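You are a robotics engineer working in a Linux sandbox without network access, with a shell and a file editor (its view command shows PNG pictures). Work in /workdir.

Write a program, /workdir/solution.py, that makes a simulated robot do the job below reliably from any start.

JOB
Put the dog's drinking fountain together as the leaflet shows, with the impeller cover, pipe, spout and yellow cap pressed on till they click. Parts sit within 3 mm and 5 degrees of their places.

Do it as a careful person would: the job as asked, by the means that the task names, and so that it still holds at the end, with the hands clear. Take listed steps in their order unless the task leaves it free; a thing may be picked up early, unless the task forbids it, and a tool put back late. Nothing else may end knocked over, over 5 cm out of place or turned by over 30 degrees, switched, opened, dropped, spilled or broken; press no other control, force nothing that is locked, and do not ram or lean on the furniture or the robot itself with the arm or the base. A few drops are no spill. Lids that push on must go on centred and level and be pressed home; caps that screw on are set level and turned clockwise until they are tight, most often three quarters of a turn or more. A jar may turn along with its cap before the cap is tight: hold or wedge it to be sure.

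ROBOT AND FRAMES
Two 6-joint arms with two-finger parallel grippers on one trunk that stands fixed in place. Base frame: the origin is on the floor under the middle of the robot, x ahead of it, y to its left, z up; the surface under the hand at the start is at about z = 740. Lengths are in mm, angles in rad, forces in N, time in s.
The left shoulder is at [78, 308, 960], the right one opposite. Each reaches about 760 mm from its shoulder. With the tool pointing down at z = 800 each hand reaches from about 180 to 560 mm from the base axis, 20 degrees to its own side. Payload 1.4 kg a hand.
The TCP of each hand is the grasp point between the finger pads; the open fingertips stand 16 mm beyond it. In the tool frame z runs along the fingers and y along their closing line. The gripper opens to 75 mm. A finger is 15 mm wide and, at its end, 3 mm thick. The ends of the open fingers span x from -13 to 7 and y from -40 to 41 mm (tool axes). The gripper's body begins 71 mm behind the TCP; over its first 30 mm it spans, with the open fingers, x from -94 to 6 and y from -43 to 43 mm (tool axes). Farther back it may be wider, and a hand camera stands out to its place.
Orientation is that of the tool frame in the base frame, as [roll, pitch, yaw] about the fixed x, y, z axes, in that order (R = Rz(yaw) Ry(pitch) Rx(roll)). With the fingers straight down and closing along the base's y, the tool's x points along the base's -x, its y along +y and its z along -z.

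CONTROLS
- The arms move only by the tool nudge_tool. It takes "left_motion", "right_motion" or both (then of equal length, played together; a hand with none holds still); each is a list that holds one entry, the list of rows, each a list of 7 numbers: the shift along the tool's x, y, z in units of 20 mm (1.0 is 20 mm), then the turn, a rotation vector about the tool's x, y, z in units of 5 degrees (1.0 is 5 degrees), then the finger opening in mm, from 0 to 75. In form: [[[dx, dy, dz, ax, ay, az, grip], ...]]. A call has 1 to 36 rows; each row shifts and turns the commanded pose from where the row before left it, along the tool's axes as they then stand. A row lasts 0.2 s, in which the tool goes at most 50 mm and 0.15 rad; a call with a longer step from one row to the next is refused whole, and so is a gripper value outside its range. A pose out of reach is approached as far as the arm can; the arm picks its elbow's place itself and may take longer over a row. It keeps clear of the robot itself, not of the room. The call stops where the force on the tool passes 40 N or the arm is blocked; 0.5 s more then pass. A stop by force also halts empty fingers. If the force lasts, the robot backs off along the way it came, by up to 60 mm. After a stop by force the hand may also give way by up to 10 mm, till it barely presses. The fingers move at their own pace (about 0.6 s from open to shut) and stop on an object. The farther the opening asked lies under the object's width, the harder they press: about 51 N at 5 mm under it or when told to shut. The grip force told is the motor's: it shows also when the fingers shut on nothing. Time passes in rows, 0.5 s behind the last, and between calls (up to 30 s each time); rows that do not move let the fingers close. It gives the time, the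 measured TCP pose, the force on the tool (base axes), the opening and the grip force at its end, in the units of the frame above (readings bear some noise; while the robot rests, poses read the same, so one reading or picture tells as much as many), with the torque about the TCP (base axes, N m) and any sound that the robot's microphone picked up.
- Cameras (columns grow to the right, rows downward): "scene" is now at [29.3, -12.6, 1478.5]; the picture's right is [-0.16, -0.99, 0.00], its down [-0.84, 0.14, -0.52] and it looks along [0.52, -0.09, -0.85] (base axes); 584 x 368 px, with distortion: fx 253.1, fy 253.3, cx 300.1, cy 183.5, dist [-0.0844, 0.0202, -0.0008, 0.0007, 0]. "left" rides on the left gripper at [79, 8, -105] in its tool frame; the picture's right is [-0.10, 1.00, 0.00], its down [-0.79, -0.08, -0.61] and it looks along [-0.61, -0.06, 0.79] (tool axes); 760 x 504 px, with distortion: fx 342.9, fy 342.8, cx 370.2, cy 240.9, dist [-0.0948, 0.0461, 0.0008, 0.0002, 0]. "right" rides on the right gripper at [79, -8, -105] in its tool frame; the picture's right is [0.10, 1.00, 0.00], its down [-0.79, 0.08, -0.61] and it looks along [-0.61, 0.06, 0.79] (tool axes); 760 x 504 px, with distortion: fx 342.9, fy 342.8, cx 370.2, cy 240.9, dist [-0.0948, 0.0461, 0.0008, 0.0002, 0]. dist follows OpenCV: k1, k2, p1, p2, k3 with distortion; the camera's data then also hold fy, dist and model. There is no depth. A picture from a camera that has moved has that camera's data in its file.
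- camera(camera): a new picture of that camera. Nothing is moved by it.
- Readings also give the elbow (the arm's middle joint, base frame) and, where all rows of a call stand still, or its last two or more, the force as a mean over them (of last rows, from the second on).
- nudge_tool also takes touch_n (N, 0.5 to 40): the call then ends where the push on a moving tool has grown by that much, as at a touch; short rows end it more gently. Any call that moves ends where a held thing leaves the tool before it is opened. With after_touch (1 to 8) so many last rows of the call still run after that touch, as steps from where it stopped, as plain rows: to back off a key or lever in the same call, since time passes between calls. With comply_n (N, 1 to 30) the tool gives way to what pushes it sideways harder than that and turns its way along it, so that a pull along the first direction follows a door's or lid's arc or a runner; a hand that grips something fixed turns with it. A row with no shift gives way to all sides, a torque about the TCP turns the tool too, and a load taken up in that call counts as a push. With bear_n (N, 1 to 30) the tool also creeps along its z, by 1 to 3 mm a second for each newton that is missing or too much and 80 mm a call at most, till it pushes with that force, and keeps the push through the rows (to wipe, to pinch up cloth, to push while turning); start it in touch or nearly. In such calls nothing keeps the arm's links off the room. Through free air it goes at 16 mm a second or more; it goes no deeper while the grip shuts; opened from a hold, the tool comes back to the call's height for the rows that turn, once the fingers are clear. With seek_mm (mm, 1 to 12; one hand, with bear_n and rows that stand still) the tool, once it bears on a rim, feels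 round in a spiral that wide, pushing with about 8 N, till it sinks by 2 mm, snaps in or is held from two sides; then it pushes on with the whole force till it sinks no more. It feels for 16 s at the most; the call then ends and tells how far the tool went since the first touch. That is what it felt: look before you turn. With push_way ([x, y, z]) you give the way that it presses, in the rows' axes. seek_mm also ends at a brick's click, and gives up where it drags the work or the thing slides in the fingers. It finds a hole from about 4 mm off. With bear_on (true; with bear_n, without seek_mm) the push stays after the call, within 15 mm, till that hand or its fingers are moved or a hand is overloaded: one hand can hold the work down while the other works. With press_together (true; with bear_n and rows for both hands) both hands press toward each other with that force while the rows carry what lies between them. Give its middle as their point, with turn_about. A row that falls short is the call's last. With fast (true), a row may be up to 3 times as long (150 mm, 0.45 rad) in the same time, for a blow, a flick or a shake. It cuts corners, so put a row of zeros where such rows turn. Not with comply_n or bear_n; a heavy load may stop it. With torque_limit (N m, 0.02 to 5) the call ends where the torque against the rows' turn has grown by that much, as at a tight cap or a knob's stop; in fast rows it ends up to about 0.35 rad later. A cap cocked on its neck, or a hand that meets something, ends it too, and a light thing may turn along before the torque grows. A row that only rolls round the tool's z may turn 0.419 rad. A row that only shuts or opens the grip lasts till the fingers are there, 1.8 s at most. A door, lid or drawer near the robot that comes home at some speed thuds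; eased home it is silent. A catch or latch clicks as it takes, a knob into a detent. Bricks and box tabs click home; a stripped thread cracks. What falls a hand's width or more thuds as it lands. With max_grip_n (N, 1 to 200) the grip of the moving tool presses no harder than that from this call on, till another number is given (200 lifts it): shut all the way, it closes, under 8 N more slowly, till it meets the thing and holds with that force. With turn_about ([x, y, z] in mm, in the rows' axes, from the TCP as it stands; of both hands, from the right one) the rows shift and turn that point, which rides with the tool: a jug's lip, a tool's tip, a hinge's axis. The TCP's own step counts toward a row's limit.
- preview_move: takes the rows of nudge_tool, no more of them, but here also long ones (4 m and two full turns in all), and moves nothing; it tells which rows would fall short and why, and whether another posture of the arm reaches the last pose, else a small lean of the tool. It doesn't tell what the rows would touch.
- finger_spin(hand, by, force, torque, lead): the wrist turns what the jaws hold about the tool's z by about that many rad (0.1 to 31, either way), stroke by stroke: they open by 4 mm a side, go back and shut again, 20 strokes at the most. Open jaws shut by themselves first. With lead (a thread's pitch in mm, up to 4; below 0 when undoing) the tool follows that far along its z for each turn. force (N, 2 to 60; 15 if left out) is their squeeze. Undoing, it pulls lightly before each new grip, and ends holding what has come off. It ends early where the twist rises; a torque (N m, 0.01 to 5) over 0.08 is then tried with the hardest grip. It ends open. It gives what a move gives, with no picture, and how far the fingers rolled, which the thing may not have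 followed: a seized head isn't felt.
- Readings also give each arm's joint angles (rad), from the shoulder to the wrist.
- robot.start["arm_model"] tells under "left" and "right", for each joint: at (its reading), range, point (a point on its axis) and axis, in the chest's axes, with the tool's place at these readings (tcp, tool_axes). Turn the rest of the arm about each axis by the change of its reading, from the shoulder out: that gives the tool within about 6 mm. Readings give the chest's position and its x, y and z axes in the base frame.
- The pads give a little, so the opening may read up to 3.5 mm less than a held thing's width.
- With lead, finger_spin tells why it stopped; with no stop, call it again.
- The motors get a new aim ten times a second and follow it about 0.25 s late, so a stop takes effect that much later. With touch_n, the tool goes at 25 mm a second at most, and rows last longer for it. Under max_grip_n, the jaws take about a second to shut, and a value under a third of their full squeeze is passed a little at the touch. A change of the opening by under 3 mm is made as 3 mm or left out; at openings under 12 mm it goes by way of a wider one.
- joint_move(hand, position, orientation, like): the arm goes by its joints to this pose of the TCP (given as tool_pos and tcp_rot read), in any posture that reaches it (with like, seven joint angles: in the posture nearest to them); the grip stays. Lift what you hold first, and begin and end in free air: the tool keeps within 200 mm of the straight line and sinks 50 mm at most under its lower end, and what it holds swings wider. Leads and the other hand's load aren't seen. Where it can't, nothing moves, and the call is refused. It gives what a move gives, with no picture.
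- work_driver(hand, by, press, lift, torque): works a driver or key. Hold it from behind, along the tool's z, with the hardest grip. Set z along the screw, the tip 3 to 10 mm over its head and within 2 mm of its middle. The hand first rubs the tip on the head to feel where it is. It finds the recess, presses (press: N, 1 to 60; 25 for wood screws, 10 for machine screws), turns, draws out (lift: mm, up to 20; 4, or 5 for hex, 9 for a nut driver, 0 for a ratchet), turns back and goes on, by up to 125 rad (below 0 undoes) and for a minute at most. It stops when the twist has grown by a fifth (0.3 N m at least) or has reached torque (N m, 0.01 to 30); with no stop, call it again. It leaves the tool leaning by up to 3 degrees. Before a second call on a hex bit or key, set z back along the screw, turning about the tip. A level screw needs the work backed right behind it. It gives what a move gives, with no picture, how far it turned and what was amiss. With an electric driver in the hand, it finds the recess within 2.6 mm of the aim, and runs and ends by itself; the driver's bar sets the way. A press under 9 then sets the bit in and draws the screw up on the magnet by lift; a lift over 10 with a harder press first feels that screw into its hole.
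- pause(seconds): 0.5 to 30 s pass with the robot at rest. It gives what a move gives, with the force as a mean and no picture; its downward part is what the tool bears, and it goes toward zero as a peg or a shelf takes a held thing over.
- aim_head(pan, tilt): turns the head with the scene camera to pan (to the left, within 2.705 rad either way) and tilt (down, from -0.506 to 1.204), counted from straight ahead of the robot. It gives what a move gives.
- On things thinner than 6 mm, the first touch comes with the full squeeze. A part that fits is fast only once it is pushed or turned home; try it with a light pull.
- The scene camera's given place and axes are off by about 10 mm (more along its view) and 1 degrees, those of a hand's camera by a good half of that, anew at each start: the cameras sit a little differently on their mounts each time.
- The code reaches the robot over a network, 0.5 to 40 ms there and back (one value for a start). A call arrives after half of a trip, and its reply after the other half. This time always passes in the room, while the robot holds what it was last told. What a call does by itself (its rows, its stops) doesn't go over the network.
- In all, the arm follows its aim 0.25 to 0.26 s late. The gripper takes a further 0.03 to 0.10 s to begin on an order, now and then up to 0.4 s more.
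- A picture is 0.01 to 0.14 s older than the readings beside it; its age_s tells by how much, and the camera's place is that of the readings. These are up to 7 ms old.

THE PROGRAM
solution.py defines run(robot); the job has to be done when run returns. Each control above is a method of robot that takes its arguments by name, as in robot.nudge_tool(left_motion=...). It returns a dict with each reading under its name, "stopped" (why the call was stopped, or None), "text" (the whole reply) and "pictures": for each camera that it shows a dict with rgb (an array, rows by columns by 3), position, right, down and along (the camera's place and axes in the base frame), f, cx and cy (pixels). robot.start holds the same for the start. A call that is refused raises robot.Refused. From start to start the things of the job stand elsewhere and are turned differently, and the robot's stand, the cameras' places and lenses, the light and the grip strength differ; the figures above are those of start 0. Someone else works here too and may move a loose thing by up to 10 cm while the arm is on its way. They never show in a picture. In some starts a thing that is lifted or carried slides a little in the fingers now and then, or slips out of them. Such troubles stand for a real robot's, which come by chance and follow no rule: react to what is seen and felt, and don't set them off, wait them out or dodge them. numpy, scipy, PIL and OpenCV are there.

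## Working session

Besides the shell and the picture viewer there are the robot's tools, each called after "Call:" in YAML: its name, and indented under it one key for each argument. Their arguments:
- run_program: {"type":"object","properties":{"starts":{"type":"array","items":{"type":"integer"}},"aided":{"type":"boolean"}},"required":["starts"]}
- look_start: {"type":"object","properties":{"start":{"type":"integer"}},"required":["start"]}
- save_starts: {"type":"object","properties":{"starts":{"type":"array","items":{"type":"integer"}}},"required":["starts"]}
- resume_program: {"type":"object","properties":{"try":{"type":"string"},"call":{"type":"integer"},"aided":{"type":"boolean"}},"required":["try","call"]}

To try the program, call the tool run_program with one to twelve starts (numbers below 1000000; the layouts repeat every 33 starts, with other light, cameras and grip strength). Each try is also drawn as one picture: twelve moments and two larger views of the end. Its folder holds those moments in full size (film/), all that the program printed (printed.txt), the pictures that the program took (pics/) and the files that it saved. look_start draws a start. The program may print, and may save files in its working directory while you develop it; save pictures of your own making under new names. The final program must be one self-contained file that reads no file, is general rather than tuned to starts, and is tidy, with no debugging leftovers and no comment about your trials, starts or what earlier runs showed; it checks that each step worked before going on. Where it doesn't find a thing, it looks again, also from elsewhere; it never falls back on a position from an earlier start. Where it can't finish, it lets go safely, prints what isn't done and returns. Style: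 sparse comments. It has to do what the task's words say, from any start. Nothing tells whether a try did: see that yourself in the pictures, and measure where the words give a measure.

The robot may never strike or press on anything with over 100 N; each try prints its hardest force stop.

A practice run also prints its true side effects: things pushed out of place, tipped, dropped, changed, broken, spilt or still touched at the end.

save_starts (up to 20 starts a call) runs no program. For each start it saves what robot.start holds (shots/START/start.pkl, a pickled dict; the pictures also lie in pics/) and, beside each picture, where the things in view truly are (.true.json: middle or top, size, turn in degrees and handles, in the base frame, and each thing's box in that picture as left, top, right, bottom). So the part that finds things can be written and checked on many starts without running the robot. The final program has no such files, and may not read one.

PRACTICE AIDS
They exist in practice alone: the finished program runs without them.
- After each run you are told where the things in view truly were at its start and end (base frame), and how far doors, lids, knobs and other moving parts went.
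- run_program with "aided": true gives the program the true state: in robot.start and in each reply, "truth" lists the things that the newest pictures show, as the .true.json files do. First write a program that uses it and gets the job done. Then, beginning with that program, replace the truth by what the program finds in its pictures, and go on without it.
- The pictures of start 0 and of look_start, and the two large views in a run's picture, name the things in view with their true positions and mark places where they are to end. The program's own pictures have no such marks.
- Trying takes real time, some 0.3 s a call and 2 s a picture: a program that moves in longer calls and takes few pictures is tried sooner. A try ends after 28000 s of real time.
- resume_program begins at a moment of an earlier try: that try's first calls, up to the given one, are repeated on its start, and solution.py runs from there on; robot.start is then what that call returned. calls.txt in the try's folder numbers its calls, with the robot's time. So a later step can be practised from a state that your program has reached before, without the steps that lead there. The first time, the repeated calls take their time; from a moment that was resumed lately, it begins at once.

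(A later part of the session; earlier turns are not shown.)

Call:
run_program:
  starts: [1037,1038,1039,1040,1041,1042,1043,1044,1045,1046,1047,1048]
  aided: false

```text
start 1037: the program ran to its end; ended at 511 s after 519 calls; force stops 0; side effects: none; picture: runs/056_start1037/film.png
truly, at the start (base frame, mm): fountain basin middle [556.0, -75.0, 786.0], turned -91.0 degrees; pump motor middle [350.0, 127.0, 760.0], turned -116.0 degrees; pump impeller middle [447.0, 74.0, 763.0], turned 89.0 degrees; foam ring middle [362.0, -345.0, 761.0], turned 22.0 degrees; filter plate middle [550.0, 340.0, 761.0], turned 35.0 degrees; carbon filter middle [550.0, 171.0, 758.0], turned 109.0 degrees; carbon filter middle [355.0, 226.0, 756.0], turned 49.0 degrees; drinking dish middle [533.0, -462.0, 762.0], turned -142.0 degrees; impeller cover middle [520.0, 98.0, 764.0], turned -90.0 degrees; riser pipe middle [585.0, 97.0, 788.0], turned -90.0 degrees; dome spout middle [515.0, -233.0, 761.0], turned 112.0 degrees; spout cap middle [410.0, -313.0, 757.0], turned 6.0 degrees; drying board middle [486.0, 208.0, 744.0], turned -90.0 degrees; drying board middle [501.0, -390.0, 744.0], turned -70.0 degrees
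truly, at the end (base frame, mm): fountain basin middle [556.0, -75.0, 786.0], turned -91.0 degrees; filter plate middle [557.0, -75.0, 818.0], turned -6.0 degrees; carbon filter middle [609.0, -81.0, 819.0], turned 40.0 degrees; drinking dish middle [557.0, -75.0, 839.0], turned -99.0 degrees; dome spout middle [557.0, -75.0, 870.0], turned 66.0 degrees; spout cap middle [557.0, -75.0, 884.0], turned 40.0 degrees; drying board middle [501.0, -390.0, 744.0], turned -70.0 degrees; drying board middle [486.0, 208.0, 744.0], turned -90.0 degrees

start 1038: the program ran to its end; ended at 476 s after 449 calls; force stops 0; side effects: none; picture: runs/056_start1038/film.png
truly, at the start (base frame, mm): fountain basin middle [513.0, -201.0, 786.0], turned -103.0 degrees; pump motor middle [416.0, -47.0, 760.0], turned -41.0 degrees; pump impeller middle [548.0, 18.0, 763.0], turned 116.0 degrees; foam ring middle [402.0, -394.0, 758.0], turned -70.0 degrees; filter plate middle [623.0, 211.0, 761.0], turned -162.0 degrees; carbon filter middle [413.0, 244.0, 755.0], turned -33.0 degrees; carbon filter middle [416.0, 116.0, 758.0], turned -36.0 degrees; drinking dish middle [614.0, -566.0, 761.0], turned 147.0 degrees; impeller cover middle [465.0, 21.0, 764.0], turned -88.0 degrees; riser pipe middle [639.0, -10.0, 788.0], turned -90.0 degrees; dome spout middle [676.0, -359.0, 760.0], turned 91.0 degrees; spout cap middle [441.0, -488.0, 757.0], turned 70.0 degrees; drying board middle [539.0, -470.0, 744.0], turned -90.0 degrees
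truly, at the end (base frame, mm): fountain basin middle [513.0, -201.0, 786.0], turned -103.0 degrees; filter plate middle [514.0, -201.0, 818.0], turned 145.0 degrees; carbon filter middle [472.0, -172.0, 819.0], turned -97.0 degrees; carbon filter middle [556.0, -230.0, 820.0], turned -89.0 degrees; drinking dish middle [514.0, -201.0, 839.0], turned -175.0 degrees; riser pipe middle [514.0, -201.0, 830.0], turned -97.0 degrees; dome spout middle [514.0, -201.0, 870.0], turned 97.0 degrees; spout cap middle [514.0, -201.0, 884.0], turned 102.0 degrees; drying board middle [539.0, -470.0, 744.0], turned -90.0 degrees

start 1039: the program ran to its end; ended at 468 s after 440 calls; force stops 0; side effects: none; picture: runs/056_start1039/film.png
truly, at the start (base frame, mm): fountain basin middle [359.0, -27.0, 786.0], turned -174.0 degrees; pump motor middle [321.0, 130.0, 763.0], turned -79.0 degrees; pump impeller middle [321.0, 362.0, 763.0], turned 103.0 degrees; foam ring middle [259.0, -242.0, 761.0], turned -84.0 degrees; filter plate middle [477.0, 353.0, 761.0], turned -51.0 degrees; carbon filter middle [251.0, 305.0, 756.0], turned 38.0 degrees; carbon filter middle [306.0, 192.0, 758.0], turned -95.0 degrees; drinking dish middle [312.0, -420.0, 762.0], turned -132.0 degrees; impeller cover middle [332.0, 259.0, 764.0], turned 178.0 degrees; riser pipe middle [514.0, 161.0, 788.0], turned -79.0 degrees; dome spout middle [452.0, -211.0, 763.0], turned -27.0 degrees; spout cap middle [485.0, -370.0, 757.0], turned -38.0 degrees; drying board middle [359.0, -332.0, 744.0], turned -84.0 degrees; drying board middle [395.0, 251.0, 744.0], turned -79.0 degrees; leaflet middle [655.0, -9.0, 873.0], turned -90.0 degrees
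truly, at the end (base frame, mm): fountain basin middle [359.0, -26.0, 786.0], turned -174.0 degrees; filter plate middle [360.0, -27.0, 818.0], turned -85.0 degrees; carbon filter middle [364.0, -79.0, 819.0], turned 44.0 degrees; carbon filter middle [356.0, 24.0, 819.0], turned -146.0 degrees; drinking dish middle [359.0, -26.0, 839.0], turned -61.0 degrees; riser pipe middle [359.0, -26.0, 830.0], turned -60.0 degrees; dome spout middle [359.0, -26.0, 870.0], turned 9.0 degrees; spout cap middle [359.0, -26.0, 884.0], turned 14.0 degrees; drying board middle [359.0, -332.0, 744.0], turned -84.0 degrees; drying board middle [395.0, 251.0, 744.0], turned -79.0 degrees

start 1040: the program ran to its end; ended at 402 s after 411 calls; force stops 0; side effects: none; picture: runs/056_start1040/film.png
truly, at the start (base frame, mm): fountain basin middle [383.0, -41.0, 786.0], turned 176.0 degrees; pump motor middle [271.0, 144.0, 763.0], turned 146.0 degrees; pump impeller middle [351.0, 246.0, 763.0], turned -65.0 degrees; foam ring middle [339.0, -207.0, 761.0], turned 153.0 degrees; filter plate middle [426.0, 381.0, 761.0], turned -81.0 degrees; carbon filter middle [273.0, 347.0, 758.0], turned 15.0 degrees; carbon filter middle [351.0, 142.0, 758.0], turned -125.0 degrees; drinking dish middle [322.0, -402.0, 762.0], turned -31.0 degrees; impeller cover middle [434.0, 237.0, 764.0], turned 44.0 degrees; riser pipe middle [495.0, 146.0, 788.0], turned -82.0 degrees; dome spout middle [481.0, -205.0, 763.0], turned -165.0 degrees; spout cap middle [491.0, -280.0, 757.0], turned -124.0 degrees; drying board middle [380.0, 240.0, 744.0], turned -82.0 degrees; drying board middle [376.0, -321.0, 744.0], turned -87.0 degrees; leaflet middle [671.0, 24.0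, 873.0], turned -90.0 degrees
truly, at the end (base frame, mm): fountain basin middle [382.0, -40.0, 786.0], turned 176.0 degrees; filter plate middle [382.0, -41.0, 818.0], turned -135.0 degrees; carbon filter middle [346.0, -78.0, 819.0], turned -111.0 degrees; carbon filter middle [419.0, -4.0, 819.0], turned -123.0 degrees; drinking dish middle [383.0, -41.0, 839.0], turned 18.0 degrees; riser pipe middle [382.0, -41.0, 830.0], turned -106.0 degrees; dome spout middle [382.0, -41.0, 870.0], turned -133.0 degrees; spout cap middle [382.0, -41.0, 884.0], turned -89.0 degrees; drying board middle [376.0, -321.0, 744.0], turned -87.0 degrees; drying board middle [380.0, 240.0, 744.0], turned -82.0 degrees

start 1041: the program ran to its end; ended at 471 s after 411 calls; force stops 0; side effects: none; picture: runs/056_start1041/film.png
truly, at the start (base frame, mm): fountain basin middle [442.0, -99.0, 786.0], turned -11.0 degrees; pump motor middle [409.0, 140.0, 763.0], turned -89.0 degrees; pump impeller middle [543.0, 161.0, 763.0], turned 97.0 degrees; foam ring middle [451.0, -355.0, 761.0], turned -5.0 degrees; filter plate middle [583.0, 292.0, 761.0], turned -79.0 degrees; carbon filter middle [399.0, 335.0, 758.0], turned -89.0 degrees; carbon filter middle [402.0, 245.0, 758.0], turned -89.0 degrees; drinking dish middle [598.0, -432.0, 761.0], turned -179.0 degrees; impeller cover middle [527.0, 100.0, 760.0], turned 1.0 degrees; riser pipe middle [604.0, 140.0, 788.0], turned -89.0 degrees; dome spout middle [609.0, -252.0, 763.0], turned -122.0 degrees; spout cap middle [494.0, -260.0, 757.0], turned -90.0 degrees; drying board middle [489.0, -370.0, 744.0], turned -90.0 degrees; drying board middle [502.0, 248.0, 744.0], turned -89.0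 degrees
truly, at the end (base frame, mm): fountain basin middle [442.0, -99.0, 786.0], turned -11.0 degrees; filter plate middle [442.0, -99.0, 818.0], turned -122.0 degrees; carbon filter middle [415.0, -143.0, 819.0], turned -127.0 degrees; carbon filter middle [470.0, -55.0, 819.0], turned -133.0 degrees; drinking dish middle [442.0, -99.0, 839.0], turned -123.0 degrees; riser pipe middle [442.0, -100.0, 830.0], turned -116.0 degrees; dome spout middle [442.0, -100.0, 870.0], turned -121.0 degrees; spout cap middle [442.0, -100.0, 884.0], turned -32.0 degrees; drying board middle [489.0, -370.0, 744.0], turned -90.0 degrees; drying board middle [502.0, 248.0, 744.0], turned -89.0 degrees

start 1042: the program ran to its end; ended at 522 s after 465 calls; force stops 0; side effects: none; picture: runs/056_start1042/film.png
truly, at the start (base frame, mm): fountain basin middle [451.0, -82.0, 786.0], turned 90.0 degrees; pump motor middle [275.0, 58.0, 760.0], turned -44.0 degrees; pump impeller middle [348.0, 256.0, 763.0], turned -57.0 degrees; foam ring middle [295.0, -302.0, 761.0], turned 166.0 degrees; filter plate middle [517.0, 269.0, 761.0], turned -127.0 degrees; carbon filter middle [305.0, 328.0, 758.0], turned -124.0 degrees; carbon filter middle [257.0, 188.0, 756.0], turned -33.0 degrees; drinking dish middle [375.0, -477.0, 762.0], turned -15.0 degrees; impeller cover middle [344.0, 190.0, 764.0], turned 114.0 degrees; riser pipe middle [487.0, 91.0, 788.0], turned -91.0 degrees; dome spout middle [496.0, -299.0, 763.0], turned -106.0 degrees; spout cap middle [456.0, -240.0, 751.0], turned -16.0 degrees; drying board middle [389.0, 203.0, 744.0], turned -91.0 degrees; drying board middle [376.0, -375.0, 744.0], turned -106.0 degrees; leaflet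 middle [694.0, -93.0, 873.0], turned -88.0 degrees
truly, at the end (base frame, mm): fountain basin middle [452.0, -82.0, 786.0], turned 90.0 degrees; drinking dish middle [451.0, -82.0, 839.0], turned 35.0 degrees; riser pipe middle [452.0, -82.0, 830.0], turned -116.0 degrees; dome spout middle [452.0, -82.0, 870.0], turned -114.0 degrees; spout cap middle [452.0, -82.0, 884.0], turned -72.0 degrees; drying board middle [376.0, -375.0, 744.0], turned -106.0 degrees; drying board middle [389.0, 203.0, 744.0], turned -91.0 degrees

start 1043: the program ran to its end; ended at 415 s after 389 calls; force stops 0; side effects: none; picture: runs/056_start1043/film.png
truly, at the start (base frame, mm): fountain basin middle [396.0, 10.0, 786.0], turned 100.0 degrees; pump motor middle [340.0, 185.0, 763.0], turned -82.0 degrees; pump impeller middle [398.0, 222.0, 763.0], turned 72.0 degrees; foam ring middle [308.0, -155.0, 759.0], turned 7.0 degrees; filter plate middle [487.0, 356.0, 761.0], turned 7.0 degrees; carbon filter middle [320.0, 367.0, 758.0], turned -162.0 degrees; carbon filter middle [344.0, 439.0, 755.0], turned 113.0 degrees; drinking dish middle [408.0, -365.0, 762.0], turned 80.0 degrees; impeller cover middle [470.0, 198.0, 764.0], turned -82.0 degrees; riser pipe middle [534.0, 207.0, 788.0], turned -82.0 degrees; dome spout middle [537.0, -181.0, 763.0], turned -95.0 degrees; spout cap middle [419.0, -163.0, 757.0], turned -79.0 degrees; drying board middle [420.0, 302.0, 744.0], turned -82.0 degrees; drying board middle [433.0, -277.0, 744.0], turned -95.0 degrees
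truly, at the end (base frame, mm): fountain basin middle [396.0, 10.0, 786.0], turned 100.0 degrees; filter plate middle [396.0, 11.0, 818.0], turned -26.0 degrees; carbon filter middle [442.0, -11.0, 819.0], turned 132.0 degrees; carbon filter middle [349.0, 34.0, 819.0], turned -16.0 degrees; drinking dish middle [397.0, 11.0, 839.0], turned 126.0 degrees; riser pipe middle [397.0, 10.0, 830.0], turned 179.0 degrees; dome spout middle [397.0, 11.0, 870.0], turned -71.0 degrees; spout cap middle [397.0, 11.0, 884.0], turned -101.0 degrees; drying board middle [420.0, 302.0, 744.0], turned -82.0 degrees; drying board middle [433.0, -277.0, 744.0], turned -95.0 degrees

start 1044: the program ran to its end; ended at 413 s after 296 calls; force stops 0; side effects: none; picture: runs/056_start1044/film.png
truly, at the start (base frame, mm): fountain basin middle [530.0, -78.0, 786.0], turned -93.0 degrees; pump motor middle [467.0, 170.0, 763.0], turned -2.0 degrees; pump impeller middle [452.0, 70.0, 763.0], turned 101.0 degrees; foam ring middle [394.0, -271.0, 761.0], turned -53.0 degrees; filter plate middle [587.0, 300.0, 761.0], turned -94.0 degrees; carbon filter middle [385.0, 344.0, 755.0], turned 51.0 degrees; carbon filter middle [385.0, 200.0, 758.0], turned -91.0 degrees; drinking dish middle [551.0, -501.0, 760.0], turned -122.0 degrees; impeller cover middle [527.0, 137.0, 764.0], turned 65.0 degrees; riser pipe middle [584.0, 88.0, 788.0], turned -91.0 degrees; dome spout middle [552.0, -265.0, 763.0], turned -143.0 degrees; spout cap middle [376.0, -445.0, 757.0], turned 35.0 degrees; drying board middle [475.0, -394.0, 744.0], turned -85.0 degrees; drying board middle [485.0, 199.0, 744.0], turned -91.0 degrees
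truly, at the end (base frame, mm): fountain basin middle [530.0, -78.0, 786.0], turned -93.0 degrees; pump motor middle [531.0, -78.0, 762.0], turned -41.0 degrees; foam ring middle [565.0, -37.0, 760.0], turned -36.0 degrees; filter plate middle [587.0, 300.0, 761.0], turned -94.0 degrees; carbon filter middle [385.0, 344.0, 755.0], turned 51.0 degrees; carbon filter middle [385.0, 200.0, 758.0], turned -91.0 degrees; drinking dish middle [551.0, -501.0, 760.0], turned -122.0 degrees; impeller cover middle [531.0, -78.0, 788.0], turned 55.0 degrees; riser pipe middle [584.0, 88.0, 788.0], turned -91.0 degrees; dome spout middle [552.0, -265.0, 763.0], turned -143.0 degrees; spout cap middle [376.0, -445.0, 757.0], turned 35.0 degrees; drying board middle [475.0, -394.0, 744.0], turned -85.0 degrees; drying board middle [485.0, 199.0, 744.0], turned -91.0 degrees
Stopped (foam ring: there is no way to take it). Not put on: foam ring, pipe, filter plate, carbon filter, carbon filter, dish, spout, yellow cap

start 1045: the program ran to its end; ended at 434 s after 423 calls; force stops 0; side effects: none; picture: runs/056_start1045/film.png
truly, at the start (base frame, mm): fountain basin middle [382.0, -36.0, 786.0], turned 54.0 degrees; pump motor middle [294.0, 145.0, 763.0], turned -90.0 degrees; pump impeller middle [299.0, 192.0, 763.0], turned 98.0 degrees; foam ring middle [297.0, -229.0, 761.0], turned -89.0 degrees; filter plate middle [467.0, 324.0, 761.0], turned -57.0 degrees; carbon filter middle [267.0, 378.0, 758.0], turned -66.0 degrees; carbon filter middle [299.0, 304.0, 758.0], turned 24.0 degrees; drinking dish middle [465.0, -439.0, 760.0], turned 85.0 degrees; impeller cover middle [446.0, 150.0, 764.0], turned 74.0 degrees; riser pipe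 middle [489.0, 140.0, 788.0], turned -90.0 degrees; dome spout middle [482.0, -222.0, 763.0], turned -89.0 degrees; spout cap middle [269.0, -330.0, 757.0], turned 23.0 degrees; drying board middle [389.0, 250.0, 744.0], turned -90.0 degrees; drying board middle [388.0, -328.0, 744.0], turned -89.0 degrees; leaflet middle [684.0, -52.0, 873.0], turned -93.0 degrees
truly, at the end (base frame, mm): fountain basin middle [382.0, -36.0, 786.0], turned 54.0 degrees; filter plate middle [382.0, -35.0, 818.0], turned -99.0 degrees; carbon filter middle [374.0, -87.0, 819.0], turned 179.0 degrees; carbon filter middle [390.0, 16.0, 819.0], turned -15.0 degrees; drinking dish middle [382.0, -36.0, 839.0], turned 160.0 degrees; riser pipe middle [381.0, -35.0, 830.0], turned -135.0 degrees; dome spout middle [381.0, -35.0, 870.0], turned 17.0 degrees; spout cap middle [381.0, -35.0, 884.0], turned 111.0 degrees; drying board middle [388.0, -328.0, 744.0], turned -89.0 degrees; drying board middle [389.0, 250.0, 744.0], turned -90.0 degrees

start 1046: the program ran to its end; ended at 423 s after 414 calls; force stops 0; side effects: none; picture: runs/056_start1046/film.png
truly, at the start (base frame, mm): fountain basin middle [411.0, -34.0, 786.0], turned 44.0 degrees; pump motor middle [379.0, 161.0, 763.0], turned -84.0 degrees; pump impeller middle [374.0, 212.0, 763.0], turned -128.0 degrees; foam ring middle [318.0, -282.0, 761.0], turned 97.0 degrees; filter plate middle [487.0, 389.0, 761.0], turned 103.0 degrees; carbon filter middle [335.0, 379.0, 758.0], turned -43.0 degrees; carbon filter middle [494.0, 239.0, 758.0], turned -111.0 degrees; drinking dish middle [507.0, -458.0, 760.0], turned -110.0 degrees; impeller cover middle [509.0, 170.0, 764.0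], turned -84.0 degrees; riser pipe middle [574.0, 177.0, 788.0], turned -84.0 degrees; dome spout middle [527.0, -231.0, 763.0], turned -90.0 degrees; spout cap middle [451.0, -294.0, 757.0], turned -33.0 degrees; drying board middle [463.0, 276.0, 744.0], turned -84.0 degrees; drying board middle [433.0, -336.0, 744.0], turned -90.0 degrees; leaflet middle [740.0, -65.0, 873.0], turned -89.0 degrees
truly, at the end (base frame, mm): fountain basin middle [411.0, -34.0, 786.0], turned 44.0 degrees; filter plate middle [411.0, -34.0, 818.0], turned 50.0 degrees; carbon filter middle [377.0, -74.0, 819.0], turned -168.0 degrees; carbon filter middle [444.0, 6.0, 819.0], turned -125.0 degrees; drinking dish middle [410.0, -34.0, 839.0], turned -13.0 degrees; riser pipe middle [410.0, -34.0, 830.0], turned -115.0 degrees; dome spout middle [410.0, -34.0, 870.0], turned -117.0 degrees; spout cap middle [410.0, -34.0, 884.0], turned -7.0 degrees; drying board middle [433.0, -336.0, 744.0], turned -90.0 degrees; drying board middle [463.0, 276.0, 744.0], turned -84.0 degrees

start 1047: the program ran to its end; ended at 479 s after 436 calls; force stops 0; side effects: none; picture: runs/056_start1047/film.png
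truly, at the start (base frame, mm): fountain basin middle [408.0, -91.0, 786.0], turned -84.0 degrees; pump motor middle [279.0, 113.0, 760.0], turned 100.0 degrees; pump impeller middle [339.0, 127.0, 763.0], turned 0.0 degrees; foam ring middle [297.0, -333.0, 761.0], turned -173.0 degrees; filter plate middle [494.0, 331.0, 761.0], turned 141.0 degrees; carbon filter middle [310.0, 294.0, 758.0], turned -89.0 degrees; carbon filter middle [293.0, 218.0, 758.0], turned -107.0 degrees; drinking dish middle [501.0, -440.0, 762.0], turned 17.0 degrees; impeller cover middle [404.0, 72.0, 764.0], turned 60.0 degrees; riser pipe middle [514.0, 98.0, 788.0], turned -89.0 degrees; dome spout middle [434.0, -283.0, 763.0], turned 120.0 degrees; spout cap middle [312.0, -428.0, 757.0], turned 158.0 degrees; drying board middle [412.0, 206.0, 744.0], turned -89.0 degrees; drying board middle [399.0, -423.0, 744.0], turned -74.0 degrees; leaflet middle [702.0, -81.0, 873.0], turned -90.0 degrees
truly, at the end (base frame, mm): fountain basin middle [409.0, -91.0, 786.0], turned -84.0 degrees; filter plate middle [410.0, -91.0, 818.0], turned 83.0 degrees; carbon filter middle [416.0, -39.0, 819.0], turned -75.0 degrees; drinking dish middle [409.0, -91.0, 839.0], turned 43.0 degrees; riser pipe middle [409.0, -92.0, 830.0], turned -109.0 degrees; dome spout middle [409.0, -92.0, 870.0], turned 149.0 degrees; spout cap middle [409.0, -92.0, 884.0], turned -148.0 degrees; drying board middle [399.0, -423.0, 744.0], turned -74.0 degrees; drying board middle [412.0, 206.0, 744.0], turned -89.0 degrees

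start 1048: the program ran to its end; ended at 389 s after 394 calls; force stops 0; side effects: none; picture: runs/056_start1048/film.png
truly, at the start (base frame, mm): fountain basin middle [451.0, -70.0, 786.0], turned -77.0 degrees; pump motor middle [472.0, 206.0, 763.0], turned -171.0 degrees; pump impeller middle [370.0, 211.0, 763.0], turned 15.0 degrees; foam ring middle [375.0, -261.0, 761.0], turned 119.0 degrees; filter plate middle [483.0, 343.0, 761.0], turned 98.0 degrees; carbon filter middle [356.0, 298.0, 758.0], turned -83.0 degrees; carbon filter middle [359.0, 159.0, 758.0], turned -177.0 degrees; drinking dish middle [562.0, -504.0, 760.0], turned 22.0 degrees; impeller cover middle [514.0, 116.0, 764.0], turned -83.0 degrees; riser pipe middle [578.0, 123.0, 788.0], turned -83.0 degrees; dome spout middle [528.0, -298.0, 763.0], turned -115.0 degrees; spout cap middle [449.0, -290.0, 757.0], turned 159.0 degrees; drying board middle [466.0, 221.0, 744.0], turned -83.0 degrees; drying board middle [495.0, -380.0, 744.0], turned -85.0 degrees
truly, at the end (base frame, mm): fountain basin middle [451.0, -70.0, 786.0], turned -77.0 degrees; filter plate middle [452.0, -69.0, 818.0], turned 51.0 degrees; carbon filter middle [486.0, -29.0, 819.0], turned -131.0 degrees; drinking dish middle [451.0, -69.0, 839.0], turned 90.0 degrees; riser pipe middle [451.0, -69.0, 830.0], turned -104.0 degrees; dome spout middle [451.0, -69.0, 870.0], turned -74.0 degrees; spout cap middle [451.0, -69.0, 884.0], turned 180.0 degrees; drying board middle [495.0, -380.0, 744.0], turned -85.0 degrees; drying board middle [466.0, 221.0, 744.0], turned -83.0 degrees
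```

View /workdir/runs/056_start1044/film.png

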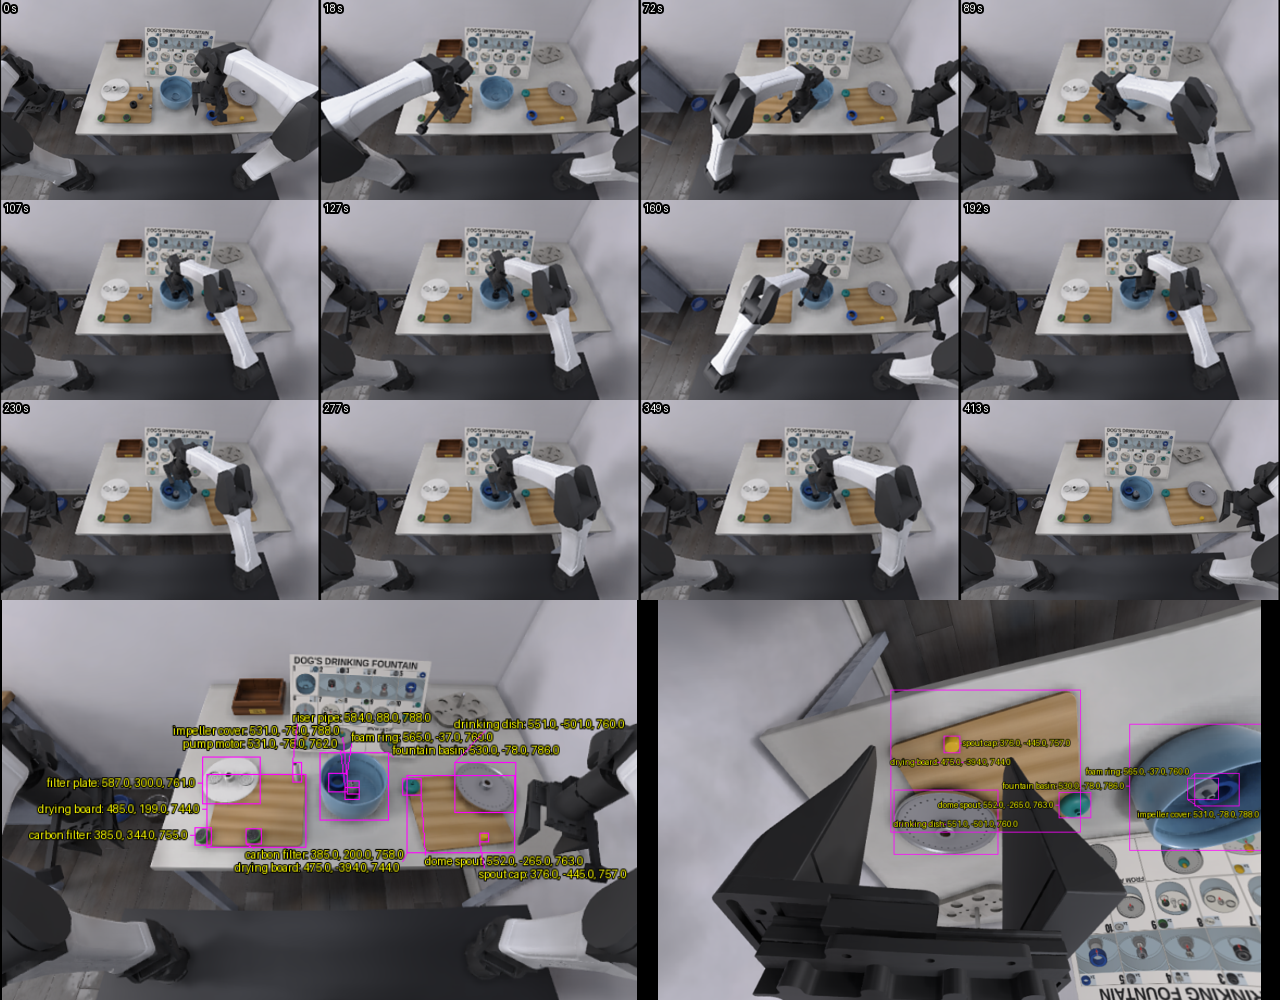

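```bash
cd /workdir && ls runs/056_start1044 runs/056_start1044/film; ls runs/056_start1044/pics | wc -l; sed -n 100,200p runs/056_start1044/calls.txt | cut -c1-200; for d in runs/056_start*; do echo $d $(wc -c < $d/printed.txt); done
```

```text
runs/056_start1044:
calls.txt
film
film.png
pics
printed.txt
solution.py

runs/056_start1044/film:
00_0s.png
01_18s.png
02_72s.png
03_89s.png
04_107s.png
05_127s.png
06_160s.png
07_192s.png
08_230s.png
09_277s.png
10_349s.png
11_413s.png
206
100 127.6 s nudge_tool
101 127.7 s camera
102 128.6 s nudge_tool
103 128.6 s camera
104 129.6 s nudge_tool
105 129.6 s camera
106 130.6 s nudge_tool
107 130.6 s camera
108 132.3 s nudge_tool
109 133.7 s nudge_tool
110 134.8 s nudge_tool
111 136.2 s nudge_tool
112 136.2 s camera
113 137.4 s nudge_tool
114 138.5 s nudge_tool
115 138.6 s camera
116 143.1 s nudge_tool
117 144.1 s pause
118 147.4 s nudge_tool
119 147.5 s camera
120 149.7 s nudge_tool
121 149.7 s camera
122 151.2 s nudge_tool
123 151.2 s camera
124 152.2 s nudge_tool
125 152.2 s camera
126 153.1 s nudge_tool
127 154.3 s nudge_tool
128 155.2 s nudge_tool
129 155.2 s camera
130 157.8 s nudge_tool
131 158.8 s pause
132 158.8 s camera
133 160.4 s nudge_tool
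134 160.4 s camera
135 161.3 s nudge_tool
136 161.3 s camera
137 162.2 s nudge_tool
138 162.3 s camera
139 163.1 s nudge_tool
140 163.2 s camera
141 164.4 s nudge_tool
142 166.2 s nudge_tool
143 167.5 s nudge_tool
144 169.2 s nudge_tool
145 169.3 s camera
146 170.3 s nudge_tool
147 171.7 s nudge_tool
148 171.7 s camera
149 176.7 s nudge_tool
150 177.7 s pause
151 181.5 s nudge_tool
152 182.5 s pause
153 183.6 s nudge_tool
154 183.7 s camera
155 184.5 s nudge_tool
156 184.6 s camera
157 185.7 s nudge_tool
158 185.7 s camera
159 186.6 s nudge_tool
160 187.9 s nudge_tool
161 189.1 s nudge_tool
162 190.2 s nudge_tool
163 191.5 s nudge_tool
164 192.7 s nudge_tool
165 192.7 s camera
166 196.8 s nudge_tool
167 197.8 s pause
168 197.9 s camera
169 199.9 s nudge_tool
170 200.0 s camera
171 201.5 s nudge_tool
172 201.5 s camera
173 203.7 s nudge_tool
174 205.5 s nudge_tool
175 205.6 s camera
176 209.0 s nudge_tool
177 210.0 s pause
178 210.0 s camera
179 211.4 s nudge_tool
180 211.5 s camera
181 212.5 s nudge_tool
182 212.5 s camera
183 213.5 s nudge_tool
184 213.5 s camera
185 214.5 s nudge_tool
186 214.6 s camera
187 215.5 s nudge_tool
188 215.6 s camera
189 216.5 s nudge_tool
190 217.8 s nudge_tool
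191 218.6 s nudge_tool
192 219.5 s nudge_tool
193 220.7 s nudge_tool
194 220.7 s camera
195 225.8 s nudge_tool
196 225.8 s camera
197 230.1 s nudge_tool
198 230.1 s camera
199 233.9 s nudge_tool
200 234.9 s pause
runs/056_start1037 0
runs/056_start1038 0
runs/056_start1039 0
runs/056_start1040 0
runs/056_start1041 0
runs/056_start1042 0
runs/056_start1043 0
runs/056_start1044 146
runs/056_start1045 0
runs/056_start1046 0
runs/056_start1047 0
runs/056_start1048 0
```

```bash
cd /workdir && cat src/h_job.py
```

```text
# ---------------------------------------------------------------- the job

class Hands:
    """Moving and looking with one hand at a time."""
    VIEWPOINTS = {'right': [(260, -160, 5), (400, -110, 5), (460, -400, 5), (270, -430, 5)],
                  'left': [(270, 130, 5), (400, 50, 12), (460, 230, 5), (270, 330, 5)]}
    TOURS = [(0, 0, 0, 0), (45, -45, -20, 0), (-20, 55, 0, .35), (60, 30, -10, -.35)]

    def __init__(self, robot):
        self.link = Link(robot)
        self.arms = {hand: Arm(self.link, hand) for hand in HANDS}
        self.scene = Scene(self.arms, robot.start['pictures'])
        self.planner = Planner(self.scene)
        self.hand, self.load, self.tours = None, None, 0

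    @property
    def arm(self):
        return self.arms[self.hand]

    @property
    def tool(self):
        return self.scene.tools[self.hand]

    def follow(self, path, step=40., free=True):
        try:
            self.arm.move(path, step, free)
        finally:
            self.tool.moved(self.arm.q)

    def slide(self, T, step=20., free=True):
        """Takes the hand straight to T."""
        d = between(self.tool.T, T)
        n = int(norm(d[:3]) / 20) + 1
        q, room = self.tool.joints(np.array([nudged(self.tool.T, d * (i + 1) / n) for i in range(n)]))
        if room[-1] < -.04:
            raise Trouble('it is out of reach')
        self.follow(list(q[room >= -.04]), step, free)

    def rise(self, by, step=14.):
        self.follow([self.planner.raised(self.hand, self.tool.T, self.tool.T[2, 3] + by * f) for f in (.5, 1)], step)

    def travel(self, T):
        """Takes the hand over everything to above T."""
        path = self.planner.route(self.hand, T, self.load)
        if not self.arm.synced:
            self.follow(path[:1])
            self.arm.sync()
        self.follow(path)

    def visit(self, X):
        self.travel(self.planner.vantage(self.hand, X))

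    def withdraw(self):
        self.travel(self.planner.viewpoint(self.hand, np.array([250, np.sign(self.arm.chain.base[1]) * 420]), 245, 5))

    def use(self, hand):
        if self.hand not in (None, hand):
            self.withdraw()
        self.hand = hand

    def shoot(self):
        return Shot(self.hand, self.link.picture(self.hand), self.arm.q, self.arm.width)

    def look(self):
        view = self.scene.view(self.shoot())
        self.scene.observe(view)
        if self.scene.basin.missed:
            self.scene.follow_basin(view)
        return view

    def tour(self):
        """Pictures of the whole table, from other places each time."""
        shots, (dx, dy, dlean, heading) = [], self.TOURS[self.tours % len(self.TOURS)]
        self.tours += 1
        for hand, points in self.VIEWPOINTS.items():
            self.use(hand)
            self.arm.grip = 0.
            for x, y, lean in points:
                self.travel(self.planner.viewpoint(hand, np.array([x + dx, y + dy]), 245, lean + dlean, heading))
                shots.append(self.shoot())
        return shots

    def catch_up(self):
        for hand, arm in self.arms.items():
            self.scene.tools[hand].moved(arm.q)

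    def survey(self):
        scene, pictures = self.scene, self.link.robot.start['pictures']
        shots = [Shot(hand, pictures[hand], arm.q, arm.width) for hand, arm in self.arms.items()]
        for _ in self.TOURS:
            shots += self.tour()
            scene.balance(shots)
            if scene.find_basin(shots):
                break
        else:
            raise Trouble('the basin is not to be seen')
        scene.find_boards(shots)
        scene.find_leaflet(shots)
        doubtful = scene.survey(shots, scene.parts, 130)
        self.catch_up()
        if doubtful:
            scene.survey(shots + self.tour(), doubtful, 130)
            self.catch_up()

    def search(self, part):
        """Looks for a lost part all over the table, and then on its seat, where it may hang askew."""
        self.scene.survey(self.tour(), [part], 400)
        self.catch_up()
        if part.local is None and part.carried:
            T = self.planner.seat(part)
            self.use(HANDS[self.tours % 2])
            self.visit(T[:3, 3])
            view = self.look()
            part.put(T, doubt(T, 2, 4, .04), self.planner.host(part))
            part.missed = 1
            self.scene.recapture(part, view, 18)
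            if part.missed:
                part.parent = part.local = None
        if part.local is None:
            raise Trouble('it is not to be seen')


class Job(Hands):
    """Picks the parts up and puts them on, checking each."""

    def inspect(self, part):
        """Looks at a loose part from near by, and makes sure how it and its neighbours rest."""
        view = self.look()
        if not self.scene.settle(part, view):
            part.local = None
            raise Trouble('it is not where it was')
        if part.shape is PLATE:
            self.scene.respin(view)
        for other in self.scene.parts:
            if other.missed and other.local is not None and not other.parent and norm(other.centre - part.centre) < 200:
                self.scene.settle(other, view, other.shape.sure + .05)

    def approach(self, part):
        """Brings an open hand over a loose part; returns the move once a near look has borne it out."""
        move = self.planner.plan(part)
        for _ in range(5):
            before = part.T
            self.use(move.hand or self.planner.nearest(part))
            self.arm.grip = self.planner.opening(part.shape, 6)
            known = move.hand and not part.missed and tilt(part.T) < 40 * DEG
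            above = part.T @ move.grasp if known else self.planner.vantage(self.hand, part.centre)
            self.travel(above)
            self.inspect(part)
            move = self.planner.plan(part)
            if norm(between(before, part.T)[:3]) < 12 and move.hand in (self.hand, None):
                break
        if move.hand != self.hand:
            raise Trouble('there is no way to take it')
        if norm(between(above, part.T @ move.grasp)[3:]) > .3 or tilt(part.T) > 40 * DEG:
            self.travel(part.T @ move.grasp)
        return move

    def pick(self, part):
        """Takes a loose part up; returns the spot that it is to go to, or None for its seat."""
        move = self.approach(part)
        way = part.T[:3, 2] if tilt(part.T) < 40 * DEG else UP
        height = min(part.shape.height - part.shape.grip[1] + 8, 35) if way is not UP else part.shape.radius + 12
        above = shift(*way * height) @ part.T @ move.grasp
        part.tried[move.hand, round(move.grasp[2, 2], 2)] += 1
        self.slide(self.tool.truly(self.planner.raised(self.hand, above, above[2, 3])), 30)
        for _ in range(3):
            self.look()
            if part.missed and not self.scene.in_basin(part):  # in there, the hand's own shadow can hide it
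                raise Trouble('it has moved')
            if norm(between(self.tool.T, part.T @ move.grasp)[:3]) < 1.5:
                break
            self.slide(part.T @ move.grasp, 12)
        if norm(between(self.tool.T, part.T @ move.grasp)[:3]) > 6:
            raise Trouble('the hand does not get to it')
        pinches_host = part.shape.soft and self.scene.in_basin(part)
        self.grip(part, pinches_host)
        span = part.shape.height if abs(move.grasp[2, 1]) > .7 else 2 * part.shape.grip[0]
        if not .55 < self.arm.width / span < 1.25:
            self.arm.fingers(self.planner.opening(part.shape, 6))
            if part.seen < part.shape.sure + .05 and not self.scene.in_basin(part):
                part.local = None
            raise Trouble('the fingers missed it')
        self.take(part)
        if STEPS[part.shape].tight and self.scene.in_basin(part) and self.offset(part)[0] < 6:
            self.wiggle(shift(0, 0, 3) @ self.tool.T, 6)  # wedged in its seat, it would drag its host along
        self.rise(22, 12)
        if pinches_host:
            self.grip(part)
        self.check_load()
        return move.spot

    def grip(self, part, lightly=False):
        """Shuts the fingers on a part; lightly, they leave a soft one round."""
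        self.arm.fingers(self.planner.opening(part.shape, -2) * lightly, STEPS[part.shape].force)
        self.tool.moved(self.arm.q)

    def take(self, part):
        """Notes the part as held: the pads have centred it and set its axis square to the closing line, or along it."""
        shape, T = part.shape, inv(self.tool.T) @ part.T
        band, keep = (shape.middle, [0, 1, 0]) if abs(T[1, 2]) > .7 else (UP * np.mean(shape.grip[1:]), [1, 0, 1])
        at = app(T, band)
        at[1] = 0
        T = aligned(T, unit(T[:3, 2] * keep))
        T = self.tool.T @ shift(*at - app(T, band)) @ T
        A = lever(T[:3, 3] - app(T, band)) @ block_diag(*[self.tool.T[:3, :3]] * 2)
        prior = A @ np.diag([1, .5, 2, .02, .04, .01] if shape.soft else [.8, .3, .8, .01, .025, .01]) ** 2 @ A.T
        part.put(T, prior + doubt(T, 0, 0, 0, .04 * (shape is PLATE)), self.tool)
        self.load, part.carried = part, True

    def holds(self):
        return self.arm.width > self.load.shape.grip[0] * .5

    def check_load(self):
        """Makes sure that the load is still held, and how."""
        part = self.load
        if not self.holds():
            raise Trouble('it slipped from the fingers')
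        view = self.look()
        if part.missed:
            part.loosen(4 * self.scene.looseness(part))
            self.scene.observe(view, [part])
        if part.missed:
            self.scene.recapture(part, view)
        if part.missed and part.shape.soft:
            raise Trouble('it is not seen in the fingers')
        return view

    def release(self, parent):
        part, self.load = self.load, None
        part.put(part.T, doubt(part.T, 1.2, 1.5, .02, .02 * (part.shape is PLATE) + .001), parent)
        self.arm.fingers(self.planner.opening(part.shape, 4))
        self.tool.moved(self.arm.q)
        self.rise(part.shape.height - part.shape.grip[1] + 6)

    def goal(self, spot):
        """The hand's pose, by height, that brings the load over a spot or over its seat."""
        part = self.load
        grasp = self.planner.setting(self.hand, part, spot, inv(part.local))[1]
        if grasp is None:
            return None
        spin = grasp @ part.local

        def pose(height):
            return shift(0, 0, height) @ (self.planner.seat(part) if spot is None else spot) @ spin @ inv(part.local)
        return pose

    def park(self, spot=None):
        """Sets the load down on the table: on this spot if it can, else on another."""
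        part = self.load
        goal = spot is not None and self.goal(spot) or self.goal(self.planner.refuge(self.hand, part))
        if not goal:
            raise Trouble('there is no way to set it down')
        self.travel(goal(25))
        self.slide(goal(14), 25)
        self.check_load()
        self.slide(goal(-2), 6, False)
        self.arm.relax()
        self.release(None)
        self.rise(50, 30)
        self.inspect(part)

    def offset(self, part):
        """How far a part is to the side of its seat, and above it."""
        d = between(self.planner.seat(part), part.T)
        return norm(d[:2]), d[2]

    def engaged(self, part):
        (side, gap), step = self.offset(part), STEPS[part.shape]
        return side < 4.2 and -5 < gap < max(step.stroke - 2, step.short + 5) and tilt(part.T) < 15 * DEG

    def looks_home(self, part, tamps):
        side, gap = self.offset(part)
        highest = 2.5 + 1.2 * min(tamps, 2) - .7 * tilt(part.T) * part.shape.radius
        return not part.missed and side < 4 and -4.5 < gap < highest and tilt(part.T) < 4.5 * DEG

    def clicked(self, part):
        return STEPS[part.shape].clicks and self.link.snaps > 0

    def press(self, part, T, depth, most):
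        """Lowers the hand to T and pushes harder and harder, till a click or this depth; stops early on a rim.

        Tells whether the part bore the whole force."""
        step, target, force, borne = STEPS[part.shape], T, 0, False
        with suppress(Trouble):
            self.slide(shift(0, 0, -1.5) @ T, 6, False)
            while True:
                *aside, left = self.tool.T[:3, 3] - T[:3, 3]
                deflected = left > .65 * step.stroke and norm(aside) > (2.5 if force else 4.5)
                on_rim = deflected or left > step.stroke - 2 and force > 7
                if force >= most or self.clicked(part) or left < -depth or on_rim:
                    break
                if not self.load:
                    target = shift(*-.5 * np.array(aside), 0) @ target
                force = max(force + 5, 7)
                self.arm.push(self.tool.joints(target)[0], -force * UP)
                self.tool.moved(self.arm.q)
            borne = force >= most and left >= -depth
            self.arm.relax()
        self.tool.moved(self.arm.q)
        host = self.planner.host(part)
        host.loosen(.1 * self.scene.looseness(host))
        return borne

    def hover(self, goal, height, extras, along):
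        """Comes to this height over the seat, and so far along the line of sight, looking and correcting on the way."""
        aside = along * unit((self.load.T - self.scene.cameras[self.hand].T)[:2, 3])
        for k, extra in enumerate((*extras, 0, 0, 0)):
            self.slide(shift(*aside, 0) @ goal(height + extra), 10 if k else 25)
            self.check_load()
            if not extra and norm(between(self.planner.seat(self.load), self.load.T)[:2] - aside) < .9:
                break

    def wiggle(self, T, force):
        """Twists a load that binds to and fro about its axis, under a light force (upward above 0), till it gives."""
        height, grasp = self.tool.T[2, 3], inv(self.load.local)
        with suppress(Trouble):
            for twist in (12, -12, 12, -12, 0):
                q, room = self.tool.joints(T @ inv(grasp) @ turn(2, twist * DEG) @ grasp)
                if room > 0 and abs(self.tool.T[2, 3] - height) < 8:
                    self.arm.push(q, force * UP)
                    self.tool.moved(self.arm.q)
            self.arm.relax()
        self.tool.moved(self.arm.q)

    def thread(self, part, goal):
        """Lowers a part down the pipe in stages, till it is home or binds; tells if it is on the pipe."""
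        top, holdups, stuck = STEPS[part.shape].stroke - 4, 0, False
        while holdups < 2 and self.offset(part)[1] > 4:
            gap = self.offset(part)[1]
            if gap < top:
                self.arm.fingers(0, 5)  # lightly held, it can swing in line with the pipe
            if stuck and gap >= top:
                self.wiggle(goal(gap - 3), -6)
            else:
                self.press(part, goal(max(gap - 14, 0)), -5, STEPS[part.shape].push)
            part.loosen(.2 * self.scene.looseness(part))
            self.check_load()
            stuck = self.offset(part)[1] > gap - 5
            if stuck:
                holdups += 1
                with suppress(Trouble):
                    self.slide(goal(self.offset(part)[1]), 6, False)
        return self.offset(part)[1] < top

    def push_on(self, part, goal):
        """Presses a part into or onto its seat; tells if it is on."""
        step = STEPS[part.shape]
        if part.shape.soft:
            self.grip(part, lightly=True)
        self.press(part, goal(step.short), 2.5 if step.tight else -3.5, step.push)
        if step.short:
            return True
        part.loosen(.2 * self.scene.looseness(part))
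        self.check_load()
        return self.engaged(part) or self.clicked(part)

    def install(self):
        """Brings the load onto its seat and lets go of it there."""
        part, step = self.load, STEPS[self.load.shape]
        goal = self.goal(None)
        if not goal:
            return self.park()
        self.travel(goal(step.stroke + 14))
        view = self.check_load()
        if part.shape in (PLATE, FILTER) and self.scene.respin(view):
            return
        # One camera is least sure of distance, so further tries feel for the seat nearer and farther.
        for attempt, along in enumerate((0, -1.8, 1.8, 0, -3.3, 3.3)):
            goal = self.goal(None)
            if not goal or part.missed:
                break
            # Drawn far back up, a part that has caught on the pipe would lift the pump out of its seat.
            self.hover(goal, step.stroke + 3, () if attempt and step.threads else (11, 5), along)
            if self.thread(part, goal) if step.threads else self.push_on(part, goal):
                self.release(self.planner.host(part))
                return self.check_seat(part)
        self.park()

    def check_seat(self, part):
        """Sees how a part sits that was let go or pressed; one that was let go short should have dropped home."""
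        step, gap = STEPS[part.shape], self.offset(part)[1]
        short = gap if step.threads and gap > 4 else step.short
        if short:
            T = frame(aligned(part.T)[:3, :3], self.planner.seat(part)[:3, 3] + short / 4 * UP)
            part.put(T, doubt(T, 1.5, short / 4, .03, .001 + .03 * (part.shape is PLATE)), part.parent)
        for from_above in (False, True):
            if from_above:
                self.visit(part.centre)
            view = self.look()
            gap = self.offset(part)[1]
            if short or part.missed:
                self.scene.recapture(part, view, -gap, *[short - gap] * step.threads)
            if not part.missed:
                break

    def tamp(self, part):
        """Presses a part that is on its seat home with the fingertips; tells whether it bore the whole force."""
        move, step = self.planner.tamping(part), STEPS[part.shape]
        if move.grasp is None:
            raise Trouble('there is no way to press on it')
        self.use(move.hand)
        self.arm.grip = 2. * step.top[0]
        self.travel(aligned(part.T) @ move.grasp)
        for above in (25, 12, 5):
            self.slide(shift(0, 0, above) @ aligned(part.T) @ move.grasp, 20)
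            self.look()
        borne = self.press(part, shift(0, 0, -self.offset(part)[1]) @ aligned(part.T) @ move.grasp,
                           *((9, 32) if step.clicks else (3, max(step.push, 12))))
        self.rise(20)
        part.loosen(.5 * self.scene.looseness(part))
        self.check_seat(part)
        return borne

    def recover(self, part, reason):
        """Gets the hand clear after trouble, and looks for a part that has left it."""
        if self.load and (part.missed or 'left the tool' in reason):
            self.grip(part)
        self.link.call('pause', seconds=2.)
        self.tool.moved(self.arm.q)
        dropped = self.load and not self.holds()
        if dropped:
            self.load, xy = None, part.centre[:2]
            if self.offset(part)[0] < 10:
                T = frame(aligned(part.T)[:3, :3], self.planner.seat(part)[:3, 3] + 3 * UP)
                part.put(T, doubt(T, 2, 4, .04), self.planner.host(part))
            else:
                part.put(part.shape.resting(xy, self.scene.floor(xy)), doubt(part.T, 5, 3, .05))
            part.missed = 1
        elif self.load and STEPS[part.shape].threads and self.engaged(part):
            self.release(self.planner.host(part))
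        self.rise(30)
        if not self.load:
            self.arm.grip = self.planner.opening(part.shape, 6)
        if part.local is not None and not part.parent:
            self.visit(part.centre)
            self.inspect(part)
        elif part.seated:
            self.rise(10)
            self.scene.recapture(part, self.look())

    def assemble(self, part):
        """Goes on till the part is seen in its place, and has clicked if it should."""
        reason, tamps, firm = 'it does not go home', 0, 0
        for _ in range(18):
            try:
                if part.local is None:
                    self.search(part)
                if self.load or not part.seated:
                    spot, tamps, firm = None if self.load else self.pick(part), 0, 0
                    if spot is None and part.local[2, 2] < 0:
                        self.install()
                    else:
                        self.park(spot)
                elif self.engaged(part) and not part.missed and tamps < (3 if tilt(part.T) < 4.5 * DEG else 1):
                    tamps += 1
                    firm += self.tamp(part)
                else:
                    part.put(part.T, self.scene.looseness(part))
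            except (Trouble, np.linalg.LinAlgError) as trouble:
                reason = str(trouble)
                with suppress(Trouble):
                    self.recover(part, reason)
            silent = firm >= 2 or not STEPS[part.shape].clicks
            if part.seated and (self.clicked(part) or silent and self.looks_home(part, tamps)):
                return self.accept(part)
        raise Trouble(f'{part.shape.name}: {reason}')

    def accept(self, part):
        """Notes a part as home. A click that it still owes is not credited to the next part."""
        clicks = STEPS[part.shape].clicks
        if clicks and not self.clicked(part):
            print(f'The {part.shape.name} looks home and was pressed hard, but its click was not made out.')
        self.link.snaps = min(self.link.snaps - clicks, 0)
        T = aligned(frame(part.T[:3, :3], self.planner.seat(part)[:3, 3]))
        part.tie(T, doubt(T, .6, .4, .005, 1))

    def finish(self):
        """Lets go of whatever is still held and draws the hand back."""
        if self.load:
            with suppress(Trouble):
                self.park()
        if self.load:
            drop = self.load.T[2, 3] - self.scene.floor(self.load.centre[:2])
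            with suppress(Trouble):
                self.slide(shift(0, 0, -drop) @ self.tool.T, 6, False)
            self.release(None)
        self.withdraw()

    def run(self):
        left = list(self.scene.parts)
        try:
            self.survey()
            while left:
                self.assemble(left[0])
                left.pop(0)
        except (Trouble, np.linalg.LinAlgError) as trouble:
            print(f'Stopped ({trouble}). Not put on:', ', '.join(part.shape.name for part in left))
        with suppress(Trouble):
            self.finish()
        for part in self.scene.parts:
            if part.home and part.missed > 2:
                print(f'The {part.shape.name} was put on, but is no longer seen in its place.')


def run(robot):
    Job(robot).run()
```

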